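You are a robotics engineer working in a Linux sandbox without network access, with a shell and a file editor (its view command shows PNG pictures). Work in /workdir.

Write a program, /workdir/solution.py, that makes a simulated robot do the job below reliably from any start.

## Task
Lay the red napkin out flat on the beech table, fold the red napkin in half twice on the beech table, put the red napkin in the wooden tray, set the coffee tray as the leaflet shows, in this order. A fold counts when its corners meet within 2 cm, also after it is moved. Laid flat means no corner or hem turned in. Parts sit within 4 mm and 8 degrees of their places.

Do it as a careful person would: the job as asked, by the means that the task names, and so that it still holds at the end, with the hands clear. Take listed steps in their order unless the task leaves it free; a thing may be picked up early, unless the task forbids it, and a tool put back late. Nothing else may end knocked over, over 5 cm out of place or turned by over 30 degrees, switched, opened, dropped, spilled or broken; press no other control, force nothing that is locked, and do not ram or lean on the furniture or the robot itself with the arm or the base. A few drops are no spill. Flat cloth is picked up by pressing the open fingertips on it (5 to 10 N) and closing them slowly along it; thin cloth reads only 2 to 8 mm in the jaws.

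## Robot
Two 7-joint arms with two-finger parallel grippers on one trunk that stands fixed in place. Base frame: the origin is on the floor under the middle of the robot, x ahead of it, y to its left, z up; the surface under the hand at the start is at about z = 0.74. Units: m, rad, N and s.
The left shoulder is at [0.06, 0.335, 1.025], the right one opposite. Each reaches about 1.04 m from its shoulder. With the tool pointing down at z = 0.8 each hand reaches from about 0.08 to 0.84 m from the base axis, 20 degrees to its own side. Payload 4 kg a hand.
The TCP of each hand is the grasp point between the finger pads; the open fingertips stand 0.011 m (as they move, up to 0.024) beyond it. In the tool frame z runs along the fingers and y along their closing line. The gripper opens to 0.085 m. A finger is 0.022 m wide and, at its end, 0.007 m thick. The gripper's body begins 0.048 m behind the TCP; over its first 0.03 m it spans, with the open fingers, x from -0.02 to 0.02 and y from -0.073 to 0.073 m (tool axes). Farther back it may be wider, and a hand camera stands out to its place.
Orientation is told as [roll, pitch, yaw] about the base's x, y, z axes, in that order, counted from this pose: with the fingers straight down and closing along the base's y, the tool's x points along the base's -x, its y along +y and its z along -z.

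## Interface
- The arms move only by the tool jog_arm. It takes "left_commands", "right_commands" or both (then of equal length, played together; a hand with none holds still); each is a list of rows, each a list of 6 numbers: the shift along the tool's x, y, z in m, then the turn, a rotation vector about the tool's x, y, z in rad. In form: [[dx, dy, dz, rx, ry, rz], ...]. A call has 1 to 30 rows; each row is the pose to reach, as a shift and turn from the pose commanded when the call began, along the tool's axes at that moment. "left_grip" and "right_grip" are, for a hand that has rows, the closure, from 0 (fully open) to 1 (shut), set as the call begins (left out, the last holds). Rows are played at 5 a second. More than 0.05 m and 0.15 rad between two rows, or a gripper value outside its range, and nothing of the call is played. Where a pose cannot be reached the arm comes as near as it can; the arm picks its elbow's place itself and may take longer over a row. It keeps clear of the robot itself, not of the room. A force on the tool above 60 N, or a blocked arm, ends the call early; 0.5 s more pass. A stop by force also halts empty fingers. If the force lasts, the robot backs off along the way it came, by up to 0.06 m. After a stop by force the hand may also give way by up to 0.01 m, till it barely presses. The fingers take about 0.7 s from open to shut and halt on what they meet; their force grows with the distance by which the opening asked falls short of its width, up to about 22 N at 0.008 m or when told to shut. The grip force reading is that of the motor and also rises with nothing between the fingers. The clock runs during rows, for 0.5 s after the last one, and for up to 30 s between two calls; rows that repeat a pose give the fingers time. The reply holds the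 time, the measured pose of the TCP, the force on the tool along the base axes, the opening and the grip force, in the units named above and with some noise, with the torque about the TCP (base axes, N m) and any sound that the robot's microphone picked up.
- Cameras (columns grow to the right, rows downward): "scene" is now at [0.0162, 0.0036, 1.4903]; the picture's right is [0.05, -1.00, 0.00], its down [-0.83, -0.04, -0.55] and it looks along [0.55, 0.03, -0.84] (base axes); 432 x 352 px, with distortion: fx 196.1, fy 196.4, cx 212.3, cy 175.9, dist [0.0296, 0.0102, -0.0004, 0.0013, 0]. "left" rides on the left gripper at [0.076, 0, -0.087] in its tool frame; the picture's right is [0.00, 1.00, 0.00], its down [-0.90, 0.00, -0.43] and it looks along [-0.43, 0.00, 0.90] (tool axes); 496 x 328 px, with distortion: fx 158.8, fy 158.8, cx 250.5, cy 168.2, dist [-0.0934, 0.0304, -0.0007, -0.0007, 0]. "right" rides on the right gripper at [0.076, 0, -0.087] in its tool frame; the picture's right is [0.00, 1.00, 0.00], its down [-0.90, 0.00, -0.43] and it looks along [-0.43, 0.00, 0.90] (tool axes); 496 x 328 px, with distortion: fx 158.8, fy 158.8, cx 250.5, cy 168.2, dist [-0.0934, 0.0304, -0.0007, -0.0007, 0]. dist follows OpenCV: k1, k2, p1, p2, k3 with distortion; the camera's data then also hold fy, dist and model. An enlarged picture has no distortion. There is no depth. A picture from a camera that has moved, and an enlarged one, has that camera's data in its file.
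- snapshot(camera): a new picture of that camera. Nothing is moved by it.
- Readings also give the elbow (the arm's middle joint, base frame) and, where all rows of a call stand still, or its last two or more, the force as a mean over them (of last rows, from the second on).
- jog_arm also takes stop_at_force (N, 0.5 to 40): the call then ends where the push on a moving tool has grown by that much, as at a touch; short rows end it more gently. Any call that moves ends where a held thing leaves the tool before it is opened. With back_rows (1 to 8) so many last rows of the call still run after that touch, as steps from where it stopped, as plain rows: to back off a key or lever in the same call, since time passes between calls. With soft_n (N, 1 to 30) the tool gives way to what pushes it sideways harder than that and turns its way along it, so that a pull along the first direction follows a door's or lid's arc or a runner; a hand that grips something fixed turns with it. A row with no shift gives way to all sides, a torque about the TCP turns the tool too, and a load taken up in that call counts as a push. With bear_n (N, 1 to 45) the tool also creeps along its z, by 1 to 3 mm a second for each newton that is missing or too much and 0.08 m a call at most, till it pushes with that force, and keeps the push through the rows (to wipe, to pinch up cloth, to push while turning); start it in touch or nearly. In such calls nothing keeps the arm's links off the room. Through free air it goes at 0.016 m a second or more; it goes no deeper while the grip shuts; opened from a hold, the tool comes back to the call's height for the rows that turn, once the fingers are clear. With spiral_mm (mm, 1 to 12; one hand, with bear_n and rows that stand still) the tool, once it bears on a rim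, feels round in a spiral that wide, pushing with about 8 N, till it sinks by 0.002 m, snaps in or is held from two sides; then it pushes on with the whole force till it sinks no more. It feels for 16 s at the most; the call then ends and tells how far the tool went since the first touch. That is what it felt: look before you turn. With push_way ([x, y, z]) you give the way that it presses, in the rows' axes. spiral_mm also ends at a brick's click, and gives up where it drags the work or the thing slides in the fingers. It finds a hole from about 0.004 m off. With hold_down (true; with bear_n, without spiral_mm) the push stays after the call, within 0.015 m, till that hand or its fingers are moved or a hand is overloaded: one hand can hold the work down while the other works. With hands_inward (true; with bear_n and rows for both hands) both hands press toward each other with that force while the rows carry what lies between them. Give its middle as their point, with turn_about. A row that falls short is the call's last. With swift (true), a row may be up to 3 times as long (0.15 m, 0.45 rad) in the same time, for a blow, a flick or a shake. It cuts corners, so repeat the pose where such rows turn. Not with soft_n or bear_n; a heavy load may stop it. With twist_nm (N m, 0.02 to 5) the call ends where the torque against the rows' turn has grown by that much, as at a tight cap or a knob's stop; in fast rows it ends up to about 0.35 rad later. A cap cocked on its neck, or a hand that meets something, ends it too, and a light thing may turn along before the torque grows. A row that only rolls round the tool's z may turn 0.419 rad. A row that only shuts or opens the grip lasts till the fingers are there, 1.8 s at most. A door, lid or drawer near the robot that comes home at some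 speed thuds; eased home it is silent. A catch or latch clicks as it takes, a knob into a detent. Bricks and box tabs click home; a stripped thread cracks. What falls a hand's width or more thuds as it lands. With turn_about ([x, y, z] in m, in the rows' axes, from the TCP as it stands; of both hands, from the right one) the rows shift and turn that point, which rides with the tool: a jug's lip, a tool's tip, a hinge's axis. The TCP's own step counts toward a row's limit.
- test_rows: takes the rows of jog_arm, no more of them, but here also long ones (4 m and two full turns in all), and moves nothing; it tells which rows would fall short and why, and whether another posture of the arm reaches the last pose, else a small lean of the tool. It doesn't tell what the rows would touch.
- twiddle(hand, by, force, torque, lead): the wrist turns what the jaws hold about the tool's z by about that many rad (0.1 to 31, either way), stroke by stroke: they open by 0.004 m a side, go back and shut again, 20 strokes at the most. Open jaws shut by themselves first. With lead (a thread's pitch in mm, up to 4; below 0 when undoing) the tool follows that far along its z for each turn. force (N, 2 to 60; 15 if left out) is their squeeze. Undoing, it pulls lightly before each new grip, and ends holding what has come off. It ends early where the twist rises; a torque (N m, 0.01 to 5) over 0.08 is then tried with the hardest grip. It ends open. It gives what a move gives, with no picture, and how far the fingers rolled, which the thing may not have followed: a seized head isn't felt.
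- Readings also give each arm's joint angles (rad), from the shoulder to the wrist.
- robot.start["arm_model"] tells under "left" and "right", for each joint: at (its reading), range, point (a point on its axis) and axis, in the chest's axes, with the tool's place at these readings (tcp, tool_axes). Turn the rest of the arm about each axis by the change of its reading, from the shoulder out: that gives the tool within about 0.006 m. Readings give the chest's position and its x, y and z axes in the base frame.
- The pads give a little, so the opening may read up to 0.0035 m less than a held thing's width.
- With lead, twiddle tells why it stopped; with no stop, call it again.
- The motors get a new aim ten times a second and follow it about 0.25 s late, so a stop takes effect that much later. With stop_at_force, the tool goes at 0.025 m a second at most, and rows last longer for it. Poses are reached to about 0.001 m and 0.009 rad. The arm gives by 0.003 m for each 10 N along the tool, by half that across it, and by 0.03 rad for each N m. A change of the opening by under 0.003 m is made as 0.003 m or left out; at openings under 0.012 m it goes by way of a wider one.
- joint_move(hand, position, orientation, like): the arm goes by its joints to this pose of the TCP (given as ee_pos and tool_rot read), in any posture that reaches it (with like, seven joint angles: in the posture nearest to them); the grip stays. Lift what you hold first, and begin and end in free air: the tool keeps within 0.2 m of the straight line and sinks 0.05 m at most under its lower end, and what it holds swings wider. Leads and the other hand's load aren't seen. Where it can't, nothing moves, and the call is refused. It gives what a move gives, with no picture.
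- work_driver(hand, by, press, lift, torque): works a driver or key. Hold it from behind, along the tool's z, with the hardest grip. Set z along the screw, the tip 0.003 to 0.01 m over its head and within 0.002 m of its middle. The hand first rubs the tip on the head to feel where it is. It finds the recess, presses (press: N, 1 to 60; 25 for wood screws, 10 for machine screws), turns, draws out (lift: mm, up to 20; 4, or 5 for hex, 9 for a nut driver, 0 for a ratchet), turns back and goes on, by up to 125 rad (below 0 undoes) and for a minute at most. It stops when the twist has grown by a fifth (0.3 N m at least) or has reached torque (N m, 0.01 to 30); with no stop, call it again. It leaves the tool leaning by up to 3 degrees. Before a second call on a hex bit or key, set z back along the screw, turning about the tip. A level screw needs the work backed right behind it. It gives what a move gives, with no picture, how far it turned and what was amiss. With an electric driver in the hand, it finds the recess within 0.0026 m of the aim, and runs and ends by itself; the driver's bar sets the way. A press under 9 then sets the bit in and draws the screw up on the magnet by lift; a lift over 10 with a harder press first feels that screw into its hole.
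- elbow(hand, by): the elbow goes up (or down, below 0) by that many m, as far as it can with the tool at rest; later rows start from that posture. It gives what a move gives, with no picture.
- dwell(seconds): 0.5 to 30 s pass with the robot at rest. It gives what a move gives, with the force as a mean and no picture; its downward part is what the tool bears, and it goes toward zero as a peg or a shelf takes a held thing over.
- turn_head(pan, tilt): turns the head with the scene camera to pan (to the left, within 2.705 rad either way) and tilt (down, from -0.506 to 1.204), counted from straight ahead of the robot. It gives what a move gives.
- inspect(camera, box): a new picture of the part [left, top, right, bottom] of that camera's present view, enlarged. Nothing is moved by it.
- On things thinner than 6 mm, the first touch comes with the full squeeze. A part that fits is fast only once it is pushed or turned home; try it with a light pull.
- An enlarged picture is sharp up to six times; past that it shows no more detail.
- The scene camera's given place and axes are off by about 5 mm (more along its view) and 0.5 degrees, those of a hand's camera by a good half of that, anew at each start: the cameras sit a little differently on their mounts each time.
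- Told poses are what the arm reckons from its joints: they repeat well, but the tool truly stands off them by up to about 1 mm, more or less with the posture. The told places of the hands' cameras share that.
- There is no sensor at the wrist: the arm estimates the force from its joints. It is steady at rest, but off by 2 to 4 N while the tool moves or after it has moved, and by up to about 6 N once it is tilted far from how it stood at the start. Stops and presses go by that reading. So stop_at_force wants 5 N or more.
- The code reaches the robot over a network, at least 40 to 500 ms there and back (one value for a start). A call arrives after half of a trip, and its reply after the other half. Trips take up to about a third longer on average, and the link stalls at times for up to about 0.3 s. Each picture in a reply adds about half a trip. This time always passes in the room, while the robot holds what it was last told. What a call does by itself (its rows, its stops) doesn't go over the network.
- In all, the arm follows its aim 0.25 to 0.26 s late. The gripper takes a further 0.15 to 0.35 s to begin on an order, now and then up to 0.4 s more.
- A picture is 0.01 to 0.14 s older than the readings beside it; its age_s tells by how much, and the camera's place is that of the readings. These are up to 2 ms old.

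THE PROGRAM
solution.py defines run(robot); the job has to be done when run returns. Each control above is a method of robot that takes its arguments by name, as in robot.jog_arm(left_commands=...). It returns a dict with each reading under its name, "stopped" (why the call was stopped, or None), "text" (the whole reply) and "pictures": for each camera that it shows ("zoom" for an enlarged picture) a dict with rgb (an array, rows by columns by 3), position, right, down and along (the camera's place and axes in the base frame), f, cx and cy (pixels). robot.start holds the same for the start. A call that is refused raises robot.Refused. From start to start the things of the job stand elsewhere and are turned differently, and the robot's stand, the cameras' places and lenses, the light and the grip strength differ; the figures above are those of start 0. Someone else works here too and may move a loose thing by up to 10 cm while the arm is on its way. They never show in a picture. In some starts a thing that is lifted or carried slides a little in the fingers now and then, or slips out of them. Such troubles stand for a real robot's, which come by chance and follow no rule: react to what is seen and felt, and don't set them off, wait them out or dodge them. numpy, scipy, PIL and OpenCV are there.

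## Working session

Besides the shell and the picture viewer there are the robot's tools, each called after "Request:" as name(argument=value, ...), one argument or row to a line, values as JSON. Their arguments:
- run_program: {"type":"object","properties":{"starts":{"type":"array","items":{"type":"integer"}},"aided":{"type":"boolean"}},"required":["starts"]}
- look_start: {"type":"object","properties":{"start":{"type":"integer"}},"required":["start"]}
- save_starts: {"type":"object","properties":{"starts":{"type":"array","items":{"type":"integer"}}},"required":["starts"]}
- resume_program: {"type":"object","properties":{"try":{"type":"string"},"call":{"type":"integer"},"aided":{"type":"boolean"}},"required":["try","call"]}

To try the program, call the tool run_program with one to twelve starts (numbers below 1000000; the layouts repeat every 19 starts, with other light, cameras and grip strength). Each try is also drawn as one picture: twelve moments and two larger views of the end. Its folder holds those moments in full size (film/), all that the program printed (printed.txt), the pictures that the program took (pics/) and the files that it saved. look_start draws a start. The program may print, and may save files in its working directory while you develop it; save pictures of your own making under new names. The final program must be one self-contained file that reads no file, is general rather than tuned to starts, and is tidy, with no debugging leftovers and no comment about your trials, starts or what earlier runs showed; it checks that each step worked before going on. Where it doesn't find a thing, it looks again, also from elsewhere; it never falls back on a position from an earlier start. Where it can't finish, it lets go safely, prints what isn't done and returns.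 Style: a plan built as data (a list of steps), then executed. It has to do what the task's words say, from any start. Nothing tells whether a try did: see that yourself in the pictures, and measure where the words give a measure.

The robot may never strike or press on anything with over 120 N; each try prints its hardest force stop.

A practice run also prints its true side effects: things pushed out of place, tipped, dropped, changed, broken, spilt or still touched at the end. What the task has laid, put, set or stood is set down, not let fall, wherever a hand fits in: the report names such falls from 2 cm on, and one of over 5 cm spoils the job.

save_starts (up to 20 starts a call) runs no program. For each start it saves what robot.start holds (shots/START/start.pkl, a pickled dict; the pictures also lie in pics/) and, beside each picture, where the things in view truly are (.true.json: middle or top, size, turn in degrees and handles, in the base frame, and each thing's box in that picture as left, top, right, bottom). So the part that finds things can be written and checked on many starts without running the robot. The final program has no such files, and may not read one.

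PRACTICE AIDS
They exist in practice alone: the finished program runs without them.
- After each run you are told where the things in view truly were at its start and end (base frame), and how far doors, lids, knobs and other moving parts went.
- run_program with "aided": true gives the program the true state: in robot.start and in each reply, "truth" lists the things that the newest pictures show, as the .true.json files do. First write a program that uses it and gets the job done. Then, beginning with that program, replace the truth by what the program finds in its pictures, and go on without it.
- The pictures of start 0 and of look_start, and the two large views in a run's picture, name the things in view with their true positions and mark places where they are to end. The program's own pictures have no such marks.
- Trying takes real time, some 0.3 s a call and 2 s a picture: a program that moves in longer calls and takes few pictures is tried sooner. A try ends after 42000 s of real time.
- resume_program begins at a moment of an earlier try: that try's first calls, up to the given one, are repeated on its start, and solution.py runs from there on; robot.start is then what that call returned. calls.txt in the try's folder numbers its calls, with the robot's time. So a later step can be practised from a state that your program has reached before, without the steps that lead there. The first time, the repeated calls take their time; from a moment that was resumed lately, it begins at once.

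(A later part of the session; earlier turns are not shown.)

```bash
cd /workdir; cat src/20_room.py src/30_clothvis.py src/35_job.py
```

```text
# ---------------------------------------------------------------- seeing the table

class Box:
    """A rectangle on the table. Its yaw is the heading of its first side."""

    def __init__(self, centre, yaw, size):
        self.centre, self.yaw, self.size = np.array(centre, float), float(yaw), np.array(size, float)

    def place(self, local):
        return self.centre + turned(local, self.yaw)

    def local(self, xy):
        return turned(xy - self.centre, -self.yaw)

    def corners(self):
        return self.place(self.size / 2 * [(1, 1), (-1, 1), (-1, -1), (1, -1)])

    def outside_by(self, xy):
        return np.max(np.abs(self.local(xy)) - self.size / 2, axis=-1)


def best_box(view, feature, size, yaws, front_only=False):
    """The rectangle of this size in which the feature most exceeds that of its surround, and by how much."""
    reach = int((length(size) / 2 + 0.03) / view.step)
    offsets = -np.moveaxis(np.mgrid[-reach:reach + 1, -reach:reach + 1], 0, -1) * view.step
    found = []
    for yaw in yaws:
        shape = Box((0, 0), yaw, size)
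        outside = shape.outside_by(offsets)
        inner = np.clip(0.5 - outside / view.step, 0, 1) * (1 + 2 * (outside > -0.02))
        outer = np.clip(0.5 + outside / view.step, 0, 1) * (outside < 0.02)
        if front_only:
            outer *= shape.local(offsets)[..., 1] < 0
        kernel = inner / inner.sum() - outer / outer.sum()
        response = cv2.filter2D(feature.astype(np.float32), -1, kernel.astype(np.float32),
                                borderType=cv2.BORDER_CONSTANT)
        _, score, _, pixel = cv2.minMaxLoc(response)
        found.append((score, Box(view.place(pixel), yaw, size)))
    return max(found, key=lambda option: option[0])


def first_fall(places, profile, by):
    """The first of the places at which the profile has dropped by so much within three steps."""
    return float(places[3 + np.argmax(np.append(profile[:-4] - profile[3:-1], np.inf) > by)])


def tones(view, wood):
    """How much redder, yellower and lighter than the bare wood each place is."""
    return [channel - np.median(channel[wood & view.seen])
            for channel in (view.red, view.yellow, np.log(view.rgb[..., 1]))]


# For each thing: the size and the height of its outline, and its colour as a function of the tones.
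OUTLINES = {
    "crockery tray": ((0.27, 0.19), 0.006, lambda red, yellow, light: (-red - 0.2) / 0.15 * (light < 0.3)),
    "wooden tray": ((0.245, 0.245), 0.018,
                    lambda red, yellow, light: (red - 0.3 * np.clip(light, -0.5, 0.5) - 0.04) / 0.2 * (yellow > -0.05)),
    "leaflet": ((0.42, 0.02), 0.005, lambda red, yellow, light: (-yellow - 0.08) / 0.1 * np.clip(light / 0.2, 0, 1)),
    "coffee tray": ((0.25, 0.15), 0.007,
                    lambda red, yellow, light: np.maximum((yellow - 0.03) / 0.2, (light - 0.3) / 0.15)),
}


class Room:
    """Where the table's edges, the three trays and the leaflet are."""

    def __init__(self, picture):
        low, high = (0.1, -0.8), (0.9, 0.72)
        view = TopView(picture, low, high, 0.004, TABLE_Z)
        x, y = view.xy[..., 0], view.xy[..., 1]
        middle = (x > 0.28) & (x < 0.62) & (np.abs(y) < 0.55)
        _, yellow, light = tones(view, middle)
        near, aside = x[:, 0] < 0.33, y[0] > 0.4
        self.front = first_fall(x[near, 0], np.median(light[near][:, np.abs(y[0]) < 0.5], axis=1), 0.22) + 0.006
        tint = np.median(yellow[(x[:, 0] > 0.4) & (x[:, 0] < 0.9)][:, aside], axis=0)
        self.left = first_fall(y[0, aside][::-1], tint[::-1], 0.12) - 0.004
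        self.things = {}
        for name, (_, height, _) in OUTLINES.items():
            view = TopView(picture, low, high, 0.004, TABLE_Z + height)
            if not self._find(name, view, middle, np.radians(np.arange(-134, -45, 2))):
                raise StepFailed(f"the {name} is not to be seen")

    def _find(self, name, view, wood, yaws):
        size, _, colour = OUTLINES[name]
        free = view.seen & self.on_table(view.xy, -0.02) & (self.clearance(view.xy, but=name) > -0.005)
        if name == "leaflet":
            free &= (view.xy[..., 0] > self.front + 0.2) & (np.abs(view.xy[..., 1]) < 0.5)
        elif "leaflet" in self.things:
            free &= view.xy[..., 0] < self.back(view.xy[..., 1])
        feature = np.clip(colour(*tones(view, wood)), 0, 1) * free
        score, box = best_box(view, feature, np.array(size), yaws, front_only=name == "leaflet")
        if score > 0.25:
            self.things[name] = Box(box.place((0, 0.09)), box.yaw, (0.42, 0.2)) if name == "leaflet" else box
        return score > 0.25

    def find_again(self, name, picture):
        """Bring a tray's place up to date from a nearer picture. Tells whether it shows there."""
        box = self.things[name]
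        view = TopView(picture, box.centre - 0.3, box.centre + 0.3, 0.0025, TABLE_Z + OUTLINES[name][1])
        wood = self.on_table(view.xy) & (self.clearance(view.xy) > 0.01)
        return self._find(name, view, wood, box.yaw + np.radians(np.arange(-30, 31, 1.5)))

    def shift(self, offset):
        self.front, self.left = self.front + offset[0], self.left + offset[1]
        for box in self.things.values():
            box.centre += offset

    def on_table(self, xy, margin=0.0):
        return (xy[..., 0] > self.front + margin) & (xy[..., 1] < self.left - margin)

    def clearance(self, xy, but=None):
        """How far these points are from the trays and the leaflet."""
        return np.min([np.ones(np.shape(xy)[:-1])]
                      + [box.outside_by(xy) for name, box in self.things.items() if name != but], axis=0)

    def free_sides(self):
        """The least and the greatest y of the free strip between the trays."""
        return (max(self.things[name].corners()[:, 1].max() for name in ("coffee tray", "crockery tray")),
                self.things["wooden tray"].corners()[:, 1].min())

    def back(self, y):
        """The x of the leaflet's foot line at this y."""
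        leaflet = self.things["leaflet"]
        foot = leaflet.place((0, -0.1))
        return foot[0] + (y - foot[1]) / np.tan(leaflet.yaw)


# ---------------------------------------------------------------- seeing the napkin

NAPKIN = 0.295
CHECK_PERIOD = 0.03425
STRIPE_WIDTH = 0.0145
FIRST_STRIPE = (0.006, 0.020)   # from a hem to the middle of its first red stripe: two hems of each kind


def stripes(distance, first):
    off = np.abs(wrap(distance - first, CHECK_PERIOD))
    return np.clip((STRIPE_WIDTH / 2 - off) / 0.004 + 0.5, 0, 1)


def gingham(across, along):
    """Redness of the check pattern where these two stripe profiles cross."""
    return (0.17 * np.add.outer(across, along) + 0.34 * np.outer(across, along)).astype(np.float32)


def cloth_tones(view):
    """The redness that shows the checks, and the tint that tells wood from cloth."""
    return (1 - np.exp(-view.red)).astype(np.float32), np.clip(view.yellow - 0.2 * view.red, -0.4, 0.8).astype(np.float32)


class Corner:
    """A true corner of the napkin, lying open on the table."""

    def __init__(self, xy, legs, kinds, score, index):
        self.xy, self.legs, self.score, self.index = xy, legs, score, index
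        self.parity = sum(kinds) % 2    # neighbouring corners differ in this


class Cloth:
    """The napkin's outline in a top view, with the hems and corners that its pattern confirms."""

    def __init__(self, view, allowed):
        self.view = view
        usable = view.seen & allowed
        self.redness, tint = cloth_tones(view)
        wood = (tint > np.percentile(tint[usable], 90) - 0.13) & usable
        wood_tint, wood_red = np.median(tint[wood]), np.median(view.red[wood])
        bright = view.rgb[..., 0] > 0.3 * np.median(view.rgb[..., 0][wood])
        checks = (view.red > wood_red + 0.4) & (tint < wood_tint - 0.1) & bright & usable
        mask = (tint < wood_tint - 0.125) & (view.red > wood_red - 0.55) & bright & usable
        mask = ndimage.binary_opening(mask | checks, np.ones((3, 3)))
        labels, count = ndimage.label(mask)
        votes = np.bincount(labels[checks], minlength=count + 1)
        votes[0] = 0
        self.found = votes.max() * view.step ** 2 > 4e-5
        if not self.found:
            return
        self.mask = ndimage.binary_fill_holes(labels == votes.argmax())
        self.area = self.mask.sum() * view.step ** 2
        self.middle = view.xy[self.mask].mean(axis=0)
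        self._trace_outline(usable)
        self.hem = self._hem_scores() > 0.72
        self.corners = self._find_corners()

    def _trace_outline(self, usable):
        """Outline points 1 mm apart, counterclockwise, with their inward normals."""
        contours = cv2.findContours(self.mask.astype(np.uint8), cv2.RETR_EXTERNAL, cv2.CHAIN_APPROX_NONE)[0]
        points = self.view.place(max(contours, key=len)[:, 0])
        points = ndimage.gaussian_filter1d(points, 1.0, axis=0, mode="wrap")
        if cv2.contourArea(points.astype(np.float32), True) < 0:
            points = points[::-1]
        points = np.vstack([points, points[:1]])
        run = np.concatenate([[0], np.cumsum(length(np.diff(points, axis=0)))])
        even = np.arange(0, run[-1], 0.001)
        self.outline = np.stack([np.interp(even, run, points[:, k]) for k in (0, 1)], axis=1)
        tangent = ndimage.gaussian_filter1d(self.outline, 6, axis=0, order=1, mode="wrap")
        self.normal = turned(tangent / length(tangent)[:, None], np.pi / 2)
        self.cut = self.view.at(ndimage.binary_erosion(usable, iterations=3), self.outline) < 0.5

    def _hem_scores(self):
        """For each outline point, how well the pattern beside it fits a hem rather than a fold."""
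        depth, along = np.arange(2, 31) * 0.001, np.arange(-18, 19) * 0.001
        strip = self.view.at(self.redness, self.outline[:, None] + self.normal[:, None] * depth[:, None])
        strip = np.pad(strip, ((18, 18), (0, 0)), mode="wrap")
        scores = [cv2.matchTemplate(strip, gingham(stripes(along, phase), stripes(depth, first)),
                                    cv2.TM_CCOEFF_NORMED)[:, 0]
                  for first in FIRST_STRIPE for phase in np.arange(16) * CHECK_PERIOD / 16]
        return np.where(self.cut, 0, np.max(scores, axis=0))

    def _find_corners(self):
        outline, count = self.outline, len(self.outline)
        ahead, behind = np.roll(outline, -15, axis=0) - outline, np.roll(outline, 15, axis=0) - outline
        angle = (np.arctan2(behind[:, 1], behind[:, 0]) - np.arctan2(ahead[:, 1], ahead[:, 0])) % (2 * np.pi)
        sharpest = (angle == ndimage.minimum_filter1d(angle, 21, mode="wrap")) & (angle < 2.2) & ~self.cut
        depth = np.arange(2, 36) * 0.001
        corners = []
        for index in np.flatnonzero(sharpest):
            legs = []
            for sense in (1, -1):
                points = outline[(index + sense * np.arange(4, 28)) % count]
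                axis = np.linalg.svd(points - points.mean(axis=0), full_matrices=False)[2][0]
                legs.append((points.mean(axis=0), axis * np.sign(axis @ (points[-1] - points[0]))))
            (a, u), (b, v) = legs
            if abs(u @ v) > 0.55:
                continue
            xy = a + u * np.linalg.solve(np.column_stack([u, -v]), b - a)[0]
            if length(xy - outline[index]) > 0.006:
                continue
            patch = self.view.at(self.redness, xy + depth[:, None, None] * u + depth[None, :, None] * v)
            score, kinds = max(
                (correlation(patch, gingham(stripes(depth, FIRST_STRIPE[i]), stripes(depth, FIRST_STRIPE[j]))), (i, j))
                for i in (0, 1) for j in (0, 1))
            if score > 0.72:
                corners.append(Corner(xy, (u, v), kinds, score, index))
        return corners

    def hem_runs(self):
        """Stretches of the outline that are one hem, as (first index, number of points)."""
        count = len(self.outline)
        hem = ndimage.minimum_filter1d(ndimage.maximum_filter1d(self.hem, 25, mode="wrap"), 25, mode="wrap")
        for corner in self.corners:
            hem[(corner.index + np.arange(-30, 31)) % count] = True
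        bend = np.sum(np.roll(self.normal, 9, axis=0) * np.roll(self.normal, -9, axis=0), axis=1)
        for corner in self.corners:
            bend[(corner.index + np.arange(-22, 23)) % count] = 1
        hem &= bend > 0.8
        hem[[corner.index for corner in self.corners]] = False
        starts = np.flatnonzero(hem & ~np.roll(hem, 1))
        return [(int(first), int(np.argmin(np.roll(hem, -first)))) for first in starts]

    def weave_at(self, xy):
        """The heading of the checks about these places, to within a quarter turn."""
        down, right = np.gradient(cv2.GaussianBlur(self.redness, (0, 0), 1.5))
        slope = down + 1j * right
        votes = slope ** 4 / (np.abs(slope) ** 2 + 1e-9) * ndimage.binary_erosion(self.mask, iterations=4)
        real, imaginary = (self.view.at(cv2.GaussianBlur(part, (0, 0), 12), xy) for part in (votes.real, votes.imag))
        return np.arctan2(imaginary, real) / 4

    def quadrangle(self):
        """The outline's four outermost points: far left, near left, near right and far right."""
        yaw = wrap(np.radians(cv2.minAreaRect((1000 * self.outline).astype(np.float32))[2]), np.pi / 2)
        return self.outline[np.argmax(self.outline @ unit(yaw + np.pi / 4 + np.pi / 2 * np.arange(4)), axis=0)]

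    def frame(self):
        """Where the lines through the outline's four sides meet: the corners, as they would be if none were turned in."""
        ends = np.roll(self.quadrangle(), -1, axis=0)
        lines = []
        for first, last in zip(self.quadrangle(), ends):
            along, aside = turned(self.outline - first, -heading(last - first)).T
            on_side = (np.abs(along / length(last - first) - 0.5) < 0.42) & (np.abs(aside) < 0.04)
            if on_side.sum() < 10:
                return self.quadrangle()
            vx, vy, x, y = cv2.fitLine((1000 * self.outline[on_side]).astype(np.float32), cv2.DIST_L1, 0, 0.01, 0.01).ravel()
            lines.append((-vy, vx, (vx * y - vy * x) / 1000))
        pairs = np.stack([lines, np.roll(lines, 1, axis=0)], axis=1).astype(float)
        return np.array([np.linalg.lstsq(pair[:, :2], pair[:, 2], rcond=None)[0] for pair in pairs])

    def sides(self):
        """The lengths of the frame's left, near, right and far sides."""
        corners = self.frame()
        return length(np.roll(corners, -1, axis=0) - corners)

    def bulge(self):
        """How far the outline strays from the frame."""
        polygon = (1000 * self.frame()).astype(np.float32)
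        return max(abs(cv2.pointPolygonTest(polygon, point, True)) for point in (1000 * self.outline[::4]).tolist()) / 1000

    def blunted(self):
        """By how much the outline falls short of each corner of the frame."""
        corners = self.frame()
        outward = corners - corners.mean(axis=0)
        outward /= length(outward)[:, None]
        return np.sum(corners * outward, axis=1) - (self.outline @ outward.T).max(axis=0)

    def edge_towards(self, xy, way):
        """Where a line from this place in this direction leaves the cloth."""
        ahead, aside = turned(self.outline - xy, -heading(way)).T
        return xy + way * ahead[np.abs(aside) < max(0.01, 2 * np.abs(aside).min())].max()

    def shift_to(self, view, xy):
        """How far the part about this place lies elsewhere in another top view, and how alike the two are."""
        patch = xy - np.moveaxis(np.mgrid[-40:41, -40:41], 0, -1) * view.step
        likeness = sum(weight * cv2.matchTemplate(theirs, self.view.at(ours, patch), cv2.TM_CCOEFF_NORMED)
                       for weight, ours, theirs in zip((0.3, 0.7), cloth_tones(self.view), cloth_tones(view)))
        shifts = view.xy[40:-40, 40:-40] - xy
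        best = np.unravel_index(np.argmax(likeness - 2 * (length(shifts) > CHECK_PERIOD / 2)), likeness.shape)
        return shifts[best], float(likeness[best])


# ---------------------------------------------------------------- getting ready, and the wooden tray

PARKED = {"left": pose((0.42, 0.40), 1.03, np.pi / 2), "right": pose((0.42, -0.42), 1.03, -np.pi / 2)}
RIM_MIDDLE = 0.1165      # from the wooden tray's centre
STRIP_WIDTH = 0.50       # the free strip wanted for spreading the napkin


def way_to_park(hand, tool):
    """Up first, and apart from the other hand before turning."""
    lifted = pose(tool[:2], max(tool[2], 0.90), tool[5])
    return [lifted, pose(0.65 * tool[:2] + 0.35 * PARKED[hand][:2], max(tool[2], 0.96), tool[5]), PARKED[hand]]


class Job:
    """The robot and what it knows of the table."""

    def __init__(self, robot):
        self.rig = Rig(robot)
        self.room = None
        self.tray_shift = np.zeros(2)    # how far the robot itself has slid the wooden tray
        self.misses = 0                  # pinches in a row that did not get the napkin
        self.chance = np.random.default_rng(0)
        self.parts = {}
        self.parts_set = []

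    def park(self, hands=HANDS):
        """Raise these hands and take them to the sides, out of the scene camera's view and of each other's way."""
        rig = self.rig
        for _ in range(3):
            away = [hand for hand in hands if length(rig.aim[hand][:3] - PARKED[hand][:3]) > 0.03]
            if away:
                rig.dash({hand: way_to_park(hand, rig.aim[hand]) for hand in away})
            astray = [hand for hand in away if rig.wound_up(hand) or length(rig.aim[hand] - PARKED[hand]) > 0.1]
            if all([rig.repose(hand, shifted(PARKED[hand], 0.02)) for hand in astray]):
                return

    def strip_middle(self):
        """The y at which the napkin is laid out."""
        right, left = self.room.free_sides()
        return float(np.clip(0.0, right + 0.21, max(left - 0.21, right + 0.21)))


def survey(job):
    """Bring the arms into their usual posture and find the things on the table."""
    rig = job.rig
    for hand in HANDS:
        if rig.wound_up(hand) or rig.reply[hand + "_joint angles"][6] < 0.9:
            rig.repose(hand, pose((0.45, 0.27 * SIDE[hand]), 1.05, 0.0))
    rig.level_head()
    rig.dash({"left": pose((0.42, 0.40), 1.08, np.pi / 2), "right": pose((0.42, -0.45), 1.08, -np.pi / 2)})
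    for hand in HANDS:
        rig.gauge_by_fingers(hand)
    scene = rig.snapshot("scene")
    job.room = room = Room(scene)
    from_afar = room.things["wooden tray"]
    near = look_at_wooden_tray(job)
    offset = near.centre - from_afar.centre
    if length(offset) < 0.035:
        room.things["wooden tray"] = from_afar
        room.shift(offset)
        rig.camera_error["scene"][:3] = scene.axes @ at_height(offset, 0.0)
    room.things["wooden tray"] = near


def look_at_wooden_tray(job):
    for height in (1.06, 1.11):
        job.rig.dash({"left": pose(job.room.things["wooden tray"].centre + (0, 0.06), height, np.pi / 2)})
        if job.room.find_again("wooden tray", job.rig.snapshot("left")):
            return job.room.things["wooden tray"]
    raise StepFailed("the wooden tray is not to be seen")


def slide_wooden_tray(job, shift):
    """Take the tray by the middle of its left rim and slide it, till it has been slid by this much in all."""
    rig, room = job.rig, job.room
    for _ in range(6):
        tray = room.things["wooden tray"]
        if length(shift - job.tray_shift) < 0.012:
            return
        outward = np.pi / 2 + wrap(tray.yaw, np.pi / 2)
        grip = pose(tray.centre + RIM_MIDDLE * unit(outward), 0.780, outward + np.pi / 2)
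        rig.dash({"left": shifted(grip, 0.25)}, {"left": 0.045})
        if not room.find_again("wooden tray", rig.snapshot("left")):
            look_at_wooden_tray(job)
        if length(room.things["wooden tray"].centre - tray.centre) > 0.012:
            continue
        rig.move({"left": shifted(grip, 0.03)}, rest=1)
        if rig.move({"left": grip}, speed=0.025, stop_at_force=8):
            rig.stay(["left"], gap=0.0)
            if 0.002 < rig.gap("left") < 0.02:
                rig.move({"left": shifted(grip, xy=shift - job.tray_shift)}, speed=0.15, rest=1)
                way = rig.aim["left"][:2] - grip[:2]
                job.tray_shift += way
                room.things["wooden tray"] = Box(tray.centre + way, tray.yaw, tray.size)
            rig.stay(["left"], gap=0.04)
        rig.move({"left": shifted(rig.aim["left"], 0.08)}, go_on=True)
        look_at_wooden_tray(job)
    raise StepFailed("the wooden tray would not slide")


def make_room(job):
    """Slide the wooden tray aside, as far as spreading the napkin needs."""
    room = job.room
    right, left = room.free_sides()
    way = min(STRIP_WIDTH - (left - right), room.left - 0.01 - room.things["wooden tray"].corners()[:, 1].max())
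    if way > 0.03:
        slide_wooden_tray(job, job.tray_shift + (0, way))


def return_wooden_tray(job):
    slide_wooden_tray(job, np.zeros(2))
```

```bash
cd /workdir; cat src/40_handling.py src/45_fold.py
```

```text
# ---------------------------------------------------------------- handling the napkin

SHUT_TIP = fingertip(0.0)
TRAY_FLOOR_Z = 0.745
HELD_GAP = 0.001         # the jaws read less than this when they are empty
RIDGE_INSET = 0.016      # from a hem to a pinch whose ridge runs away from that hem
RIDGE_OFFSET = 0.0255    # from a hem to a pinch whose ridge runs along that hem

# Discs that cover a hand seen from above: how far ahead of the TCP, how far aside, and the radius.
HAND_DISCS = np.array([(0, 0, 0.055), (-0.075, 0, 0.035), (0, 0.05, 0.022), (0, -0.05, 0.022)])


class Pinch:
    """A place to take the napkin by, and the heading of the ridge that the jaws raise there."""

    def __init__(self, spot, ridge, opening, lean=(0.0, 0.0)):
        self.spot, self.ridge, self.opening, self.lean = spot, ridge, opening, lean

    def tool(self, hand, height):
        """The pose with the open fingertips this high over the place."""
        z = TABLE_Z + height + fingertip(self.opening) - SHUT_TIP
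        return within_reach(hand, fingertips_at(self.spot, z, self.ridge, self.lean))


def fingertips_at(xy, z, yaw, lean=(0.0, 0.0)):
    """The pose that brings the shut fingertips here, with the hand leaning over by this vector of angles."""
    ahead, aside = turned(lean, -yaw)
    tool = pose(xy, z, yaw, ahead, -aside)
    tool[:3] -= SHUT_TIP * axes_of(tool)[:, 2]
    return tool


def within_reach(hand, tool):
    """The pose, leaned about its fingertips if the arm's reach asks for it."""
    leaned = leaned_into_reach(hand, tool)
    leaned[:3] += SHUT_TIP * (axes_of(tool)[:, 2] - axes_of(leaned)[:, 2])
    leaned[2] += 0.011 * abs(leaned[4] - tool[4])
    return leaned


def hand_discs(tool):
    return tool[:2] + turned(HAND_DISCS[:, :2], tool[5])


def awkwardness(room, hand, tool):
    """How ill a pose near the table suits an arm, and how near it comes to the leaflet."""
    x, y = hand_discs(tool).T
    return (3 * (not yaw_allowed(hand, tool)) + 60 * beyond_reach(hand, tool) + abs(tool[4])
            + 60 * max((x + HAND_DISCS[:, 2] - room.back(y)).max() - 0.015, 0))


def crowding(first, second):
    """By how much the two hands or their wrists would overlap."""
    radii = HAND_DISCS[:, 2]
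    overlap = radii[:, None] + radii - length(hand_discs(first)[:, None] - hand_discs(second))
    return max(overlap.max(), 0.125 - length(wrist_of(first) - wrist_of(second)), 0)


def see_cloth(job, picture, low, high, in_tray=False):
    """What a picture shows of the napkin, either on the bare table or inside the wooden tray."""
    room, view = job.room, TopView(picture, low, high, z=(TRAY_FLOOR_Z if in_tray else TABLE_Z) + 0.002)
    if in_tray:
        return Cloth(view, room.things["wooden tray"].outside_by(view.xy) < -0.008)
    allowed = room.on_table(view.xy, 0.002) & (room.clearance(view.xy) > 0.004)
    return Cloth(view, allowed & (view.xy[..., 0] < room.back(view.xy[..., 1]) - 0.006))


def look_into_tray(job):
    tray = look_at_wooden_tray(job)
    picture = job.rig.enlarge("left", at_height(tray.corners(), TRAY_FLOOR_Z))
    return see_cloth(job, picture, tray.centre - 0.2, tray.centre + 0.2, in_tray=True)


def look_at_napkin(job):
    """The napkin as it lies between the trays, else anywhere on the table, else in the wooden tray."""
    room = job.room
    job.park()
    right, left = room.free_sides()
    for margin in (0.02, 0.3):
        low = (room.front - 0.01, right - margin)
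        high = (max(room.back(right), room.back(left)), left + margin)
        picture = job.rig.enlarge("scene", at_height([low, high, (low[0], high[1]), (high[0], low[1])], TABLE_Z))
        cloth = see_cloth(job, picture, low, high)
        if cloth.found and cloth.area > 0.005:
            return cloth
    cloth = look_into_tray(job)
    if not cloth.found:
        raise StepFailed("the napkin is not to be seen")
    return cloth


def follow(job, waypoints, **options):
    """Lead the hands through these sets of poses, also if the cloth leaves one of them on the way."""
    return job.rig.move({hand: [tools[hand] for tools in waypoints] for hand in waypoints[0]}, go_on=True, **options)


def holding(job, hands):
    return [hand for hand in hands if job.rig.gap(hand) > HELD_GAP]


def approach(job, cloth, pinches):
    """Hover over the pinches and correct them by the hands' own cameras. Tells whether the napkin is still there."""
    rig = job.rig
    hover = {hand: pinch.tool(hand, 0.105) for hand, pinch in pinches.items()}
    rig.dash({hand: [pose(0.7 * rig.aim[hand][:2] + 0.3 * tool[:2], 0.97, tool[5]), shifted(tool, 0.03), tool]
              for hand, tool in hover.items()}, {hand: pinch.opening for hand, pinch in pinches.items()})
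    for hand, pinch in pinches.items():
        if length(rig.aim[hand][:3] - hover[hand][:3]) > 0.01:
            return False
        shift, likeness = cloth.shift_to(TopView(rig.snapshot(hand), pinch.spot - 0.07, pinch.spot + 0.07), pinch.spot)
        if likeness > 0.52:
            pinch.spot = pinch.spot + shift
        elif job.misses < 2:
            return False
    return True


def slack_for(pinches):
    """How far each hand goes toward the other before closing, so that the jaws need not stretch the cloth."""
    if len(pinches) == 1:
        return dict.fromkeys(pinches, np.zeros(2))
    line = direction(pinches["left"].spot - pinches["right"].spot)
    return {hand: -SIDE[hand] * line * pinch.opening / 2 * abs(line @ unit(pinch.ridge + np.pi / 2))
            for hand, pinch in pinches.items()}


def press_and_close(job, pinches, force):
    rig, slack = job.rig, slack_for(pinches)
    rig.move({hand: pinch.tool(hand, 0.005) for hand, pinch in pinches.items()}, speed=0.14)
    rig.move({hand: [rig.aim[hand]] * 3 + [shifted(rig.aim[hand], xy=slack[hand])] for hand in pinches},
             speed=0.04, bear_n=force)
    rig.stay(pinches, gap=0.0, rows=4, bear_n=force)


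def take(job, cloth, pinches, force=7):
    """Pinch the napkin at these places. Tells whether every hand holds it; if not, none is left on it."""
    if approach(job, cloth, pinches):
        press_and_close(job, pinches, force)
        if len(holding(job, pinches)) == len(pinches):
            job.misses = 0
            return True
        let_go(job, {hand: pinch.opening for hand, pinch in pinches.items()},
               {hand: -slack for hand, slack in slack_for(pinches).items()})
    job.misses += 1
    return False


def let_go(job, openings, sweeps):
    """Open the fingers while they rest on the cloth and sweep it, which smooths the pinched ridge out again."""
    rig = job.rig
    rig.stay(openings, rows=2, bear_n=4)
    rig.move({hand: shifted(rig.aim[hand], xy=sweeps[hand]) for hand in openings}, openings,
             speed=0.04, rest=2, go_on=True, bear_n=4)
    rig.move({hand: shifted(rig.aim[hand], 0.06) for hand in openings}, speed=0.15, go_on=True)


# ---------------------------------------------------------------- folding the napkin and putting it away

FORWARD = np.array([1.0, 0.0])
SCOOP_OPENING = 0.054
SCOOP_DEPTH = 0.046      # from an edge to the fingertips, once they have scooped it up
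TRIES = 4

# The fingertips' way in the second fold: how far past the crease as a part of their first distance from it, the
# height, and how far the hand leans ahead.
FOLD_ARC = [(-0.8, 0.785, 0.0), (-0.4, 0.82, 0.1), (0.0, 0.83, 0.25), (0.4, 0.82, 0.45), (0.8, 0.785, 0.65),
            (0.966, 0.757, 0.8)]


def is_rectangle(cloth, size, slack):
    """Whether the outline is a rectangle of this depth and width."""
    return cloth.found and np.abs(cloth.sides() - np.tile(size, 2)).max() < slack and cloth.bulge() < slack


def side_middles(cloth):
    """The middles of a rectangular outline's left and right edges, and the direction from the right one to the left."""
    frame = cloth.frame()
    left, right = frame[:2].mean(axis=0), frame[2:].mean(axis=0)
    line = direction(left - right)
    return cloth.edge_towards(left, line), cloth.edge_towards(right, -line), line


def views_of(job, size):
    """The napkin as it shows at each try at taking it, for as long as it is a rectangle of this size."""
    for _ in range(TRIES):
        cloth = look_at_napkin(job)
        if not is_rectangle(cloth, size, 0.025):
            raise StepFailed("the napkin has lost its shape")
        yield cloth
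    raise StepFailed("the napkin could not be picked up")


def fold_once(job):
    """Lift the napkin by the middles of its side hems, so that it hangs folded, and draw it onto the table."""
    rig, front, y = job.rig, job.room.front, job.strip_middle()
    for cloth in views_of(job, (NAPKIN, NAPKIN)):
        left, right, line = side_middles(cloth)
        pinches = {hand: Pinch(edge - SIDE[hand] * RIDGE_INSET * line, heading(line) - np.pi * (hand == "right"),
                               0.042 + 0.004 * job.misses) for hand, edge in zip(HANDS, (left, right))}
        if take(job, cloth, pinches):
            break
    span = length(pinches["left"].spot - pinches["right"].spot)
    crease = min(0.29, min(job.room.back(y + 0.15), job.room.back(y - 0.15)) - front - 0.11)
    path = [{hand: fingertips_at(pinch.spot, 0.92, pinch.ridge) for hand, pinch in pinches.items()}]
    path += [{hand: fingertips_at((front + x, y + SIDE[hand] * span / 2), z, SIDE[hand] * np.pi / 2, 0.5 * FORWARD)
              for hand in HANDS} for x, z in ((-0.03, 0.92), (-0.03, 0.81), (0.06, 0.77), (crease, 0.751))]
    follow(job, path, speed=0.15, rest=1)
    rig.stay(HANDS, gap=0.02, rows=2)
    follow(job, [{hand: shifted(rig.aim[hand], up, ahead * FORWARD) for hand in HANDS}
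                 for ahead, up in ((0.03, 0.0), (0.045, 0.07))], speed=0.1)
    if not is_rectangle(look_at_napkin(job), (NAPKIN / 2, NAPKIN), FOLD_SLACK[0]):
        raise StepFailed("the first fold is not true")


def scoop(job, cloth, edge, outward):
    """Take all layers at this point of the left or right edge. Returns where the fingertips hold them, or None.

    One finger holds the layers down while the other, on the table, pushes them all up against it.
    """
    rig = job.rig
    pinch = Pinch(edge - (SCOOP_DEPTH - SCOOP_OPENING / 2) * outward, np.pi + wrap(heading(outward) + np.pi / 2, np.pi),
                  SCOOP_OPENING, 0.06 * outward)
    if approach(job, cloth, {"left": pinch}):
        rig.move({"left": pinch.tool("left", 0.007)}, speed=0.12)
        rig.stay(["left"], rows=4, bear_n=7)
        for gap in SCOOP_OPENING * np.array([2, 1, 0]) / 3:
            rig.move({"left": shifted(rig.aim["left"], xy=-SCOOP_OPENING / 6 * outward)}, {"left": gap}, speed=0.02, bear_n=7)
        if holding(job, ["left"]):
            job.misses = 0
            return pinch.spot - SCOOP_OPENING / 2 * outward
        let_go(job, {"left": SCOOP_OPENING}, {"left": SCOOP_OPENING / 2 * outward})
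    job.misses += 1
    return None


def lead_left(job, tools, **options):
    follow(job, [{"left": within_reach("left", tool)} for tool in tools], **options)


def iron(job, edge, outward, yaw, floor):
    """Run the shut fingertips out to this edge, just over the folded napkin, to take out the ridge left by the jaws."""
    first, last = (fingertips_at(edge - inset * outward, floor + 0.009, yaw) for inset in (0.062, 0.014))
    job.rig.dash({"left": shifted(first, 0.05)}, {"left": 0.0})
    lead_left(job, [first, last], speed=0.08, rest=1)
    lead_left(job, [shifted(last, 0.08)], speed=0.15)


def fold_again(job):
    """Scoop up the folded strip's right end, and turn it over onto the left end like a page."""
    rig = job.rig
    for cloth in views_of(job, (NAPKIN / 2, NAPKIN)):
        left, right, line = side_middles(cloth)
        tips = scoop(job, cloth, right, -line)
        if tips is not None:
            break
    radius, yaw = length(left - right) / 2 - SCOOP_DEPTH, np.pi + heading(line) - np.pi / 2
    crease = tips + radius * line
    lead_left(job, [fingertips_at(crease + part * radius * line, z, yaw, lean * line) for part, z, lean in FOLD_ARC],
              speed=0.12, rest=1)
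    lean = FOLD_ARC[-1][2]
    for gap in (0.025, 0.05):
        rig.move({"left": shifted(rig.aim["left"], 0.0125 * np.sin(lean), -0.0125 * np.cos(lean) * line)}, {"left": gap},
                 speed=0.03, go_on=True)
    rig.move({"left": shifted(rig.aim["left"], 0.003, 0.04 * line)}, speed=0.06, go_on=True)
    rig.move({"left": shifted(rig.aim["left"], 0.08, 0.01 * line)}, speed=0.15, go_on=True)
    iron(job, crease + (radius + SCOOP_DEPTH) * line, line, yaw, TABLE_Z)
    if not is_rectangle(look_at_napkin(job), (NAPKIN / 2, NAPKIN / 2), FOLD_SLACK[1]):
        raise StepFailed("the second fold is not true")


def put_away(job):
    """Scoop the folded napkin up by its four corners, and tow it over the rim into the wooden tray."""
    rig, tray = job.rig, look_at_wooden_tray(job)
    for cloth in views_of(job, (NAPKIN / 2, NAPKIN / 2)):
        line = side_middles(cloth)[2]
        beside_corner = cloth.frame()[1] + 0.02 * turned(line, -np.pi / 2)
        tips = scoop(job, cloth, cloth.edge_towards(beside_corner, line), line)
        if tips is not None:
            break
    straight = heading(tray.centre - tips)
    travel = straight + np.clip(wrap(tray.yaw + np.pi / 4 - straight, np.pi / 2), -0.25, 0.35)
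    end, yaw = tray.centre + 0.055 * unit(travel + 0.15), travel + np.pi / 4
    path = [fingertips_at(tips + 0.03 * line, 0.78, heading(line) + np.pi / 2 - 0.15)]
    path += [fingertips_at(end - back * unit(travel), z, yaw)
             for back, z in ((0.2, 0.79), (0.1, 0.79), (0.04, 0.775), (0.0, TRAY_FLOOR_Z + 0.011))]
    lead_left(job, path, speed=0.1, spin=0.5, rest=1)
    outward = unit(yaw - np.pi / 2)
    for gap in (0.016, 0.032, 0.048):
        rig.move({"left": shifted(rig.aim["left"], xy=0.008 * outward)}, {"left": gap}, speed=0.025, go_on=True)
    rig.move({"left": shifted(rig.aim["left"], 0.06)}, speed=0.12, go_on=True)
    iron(job, end + SCOOP_DEPTH * outward, outward, yaw, TRAY_FLOOR_Z)
    if not is_rectangle(look_into_tray(job), (NAPKIN / 2, NAPKIN / 2), FOLD_SLACK[2]):
        raise StepFailed("the napkin does not lie folded in the wooden tray")


FOLD_SLACK = (0.02, 0.025, 0.03)
```

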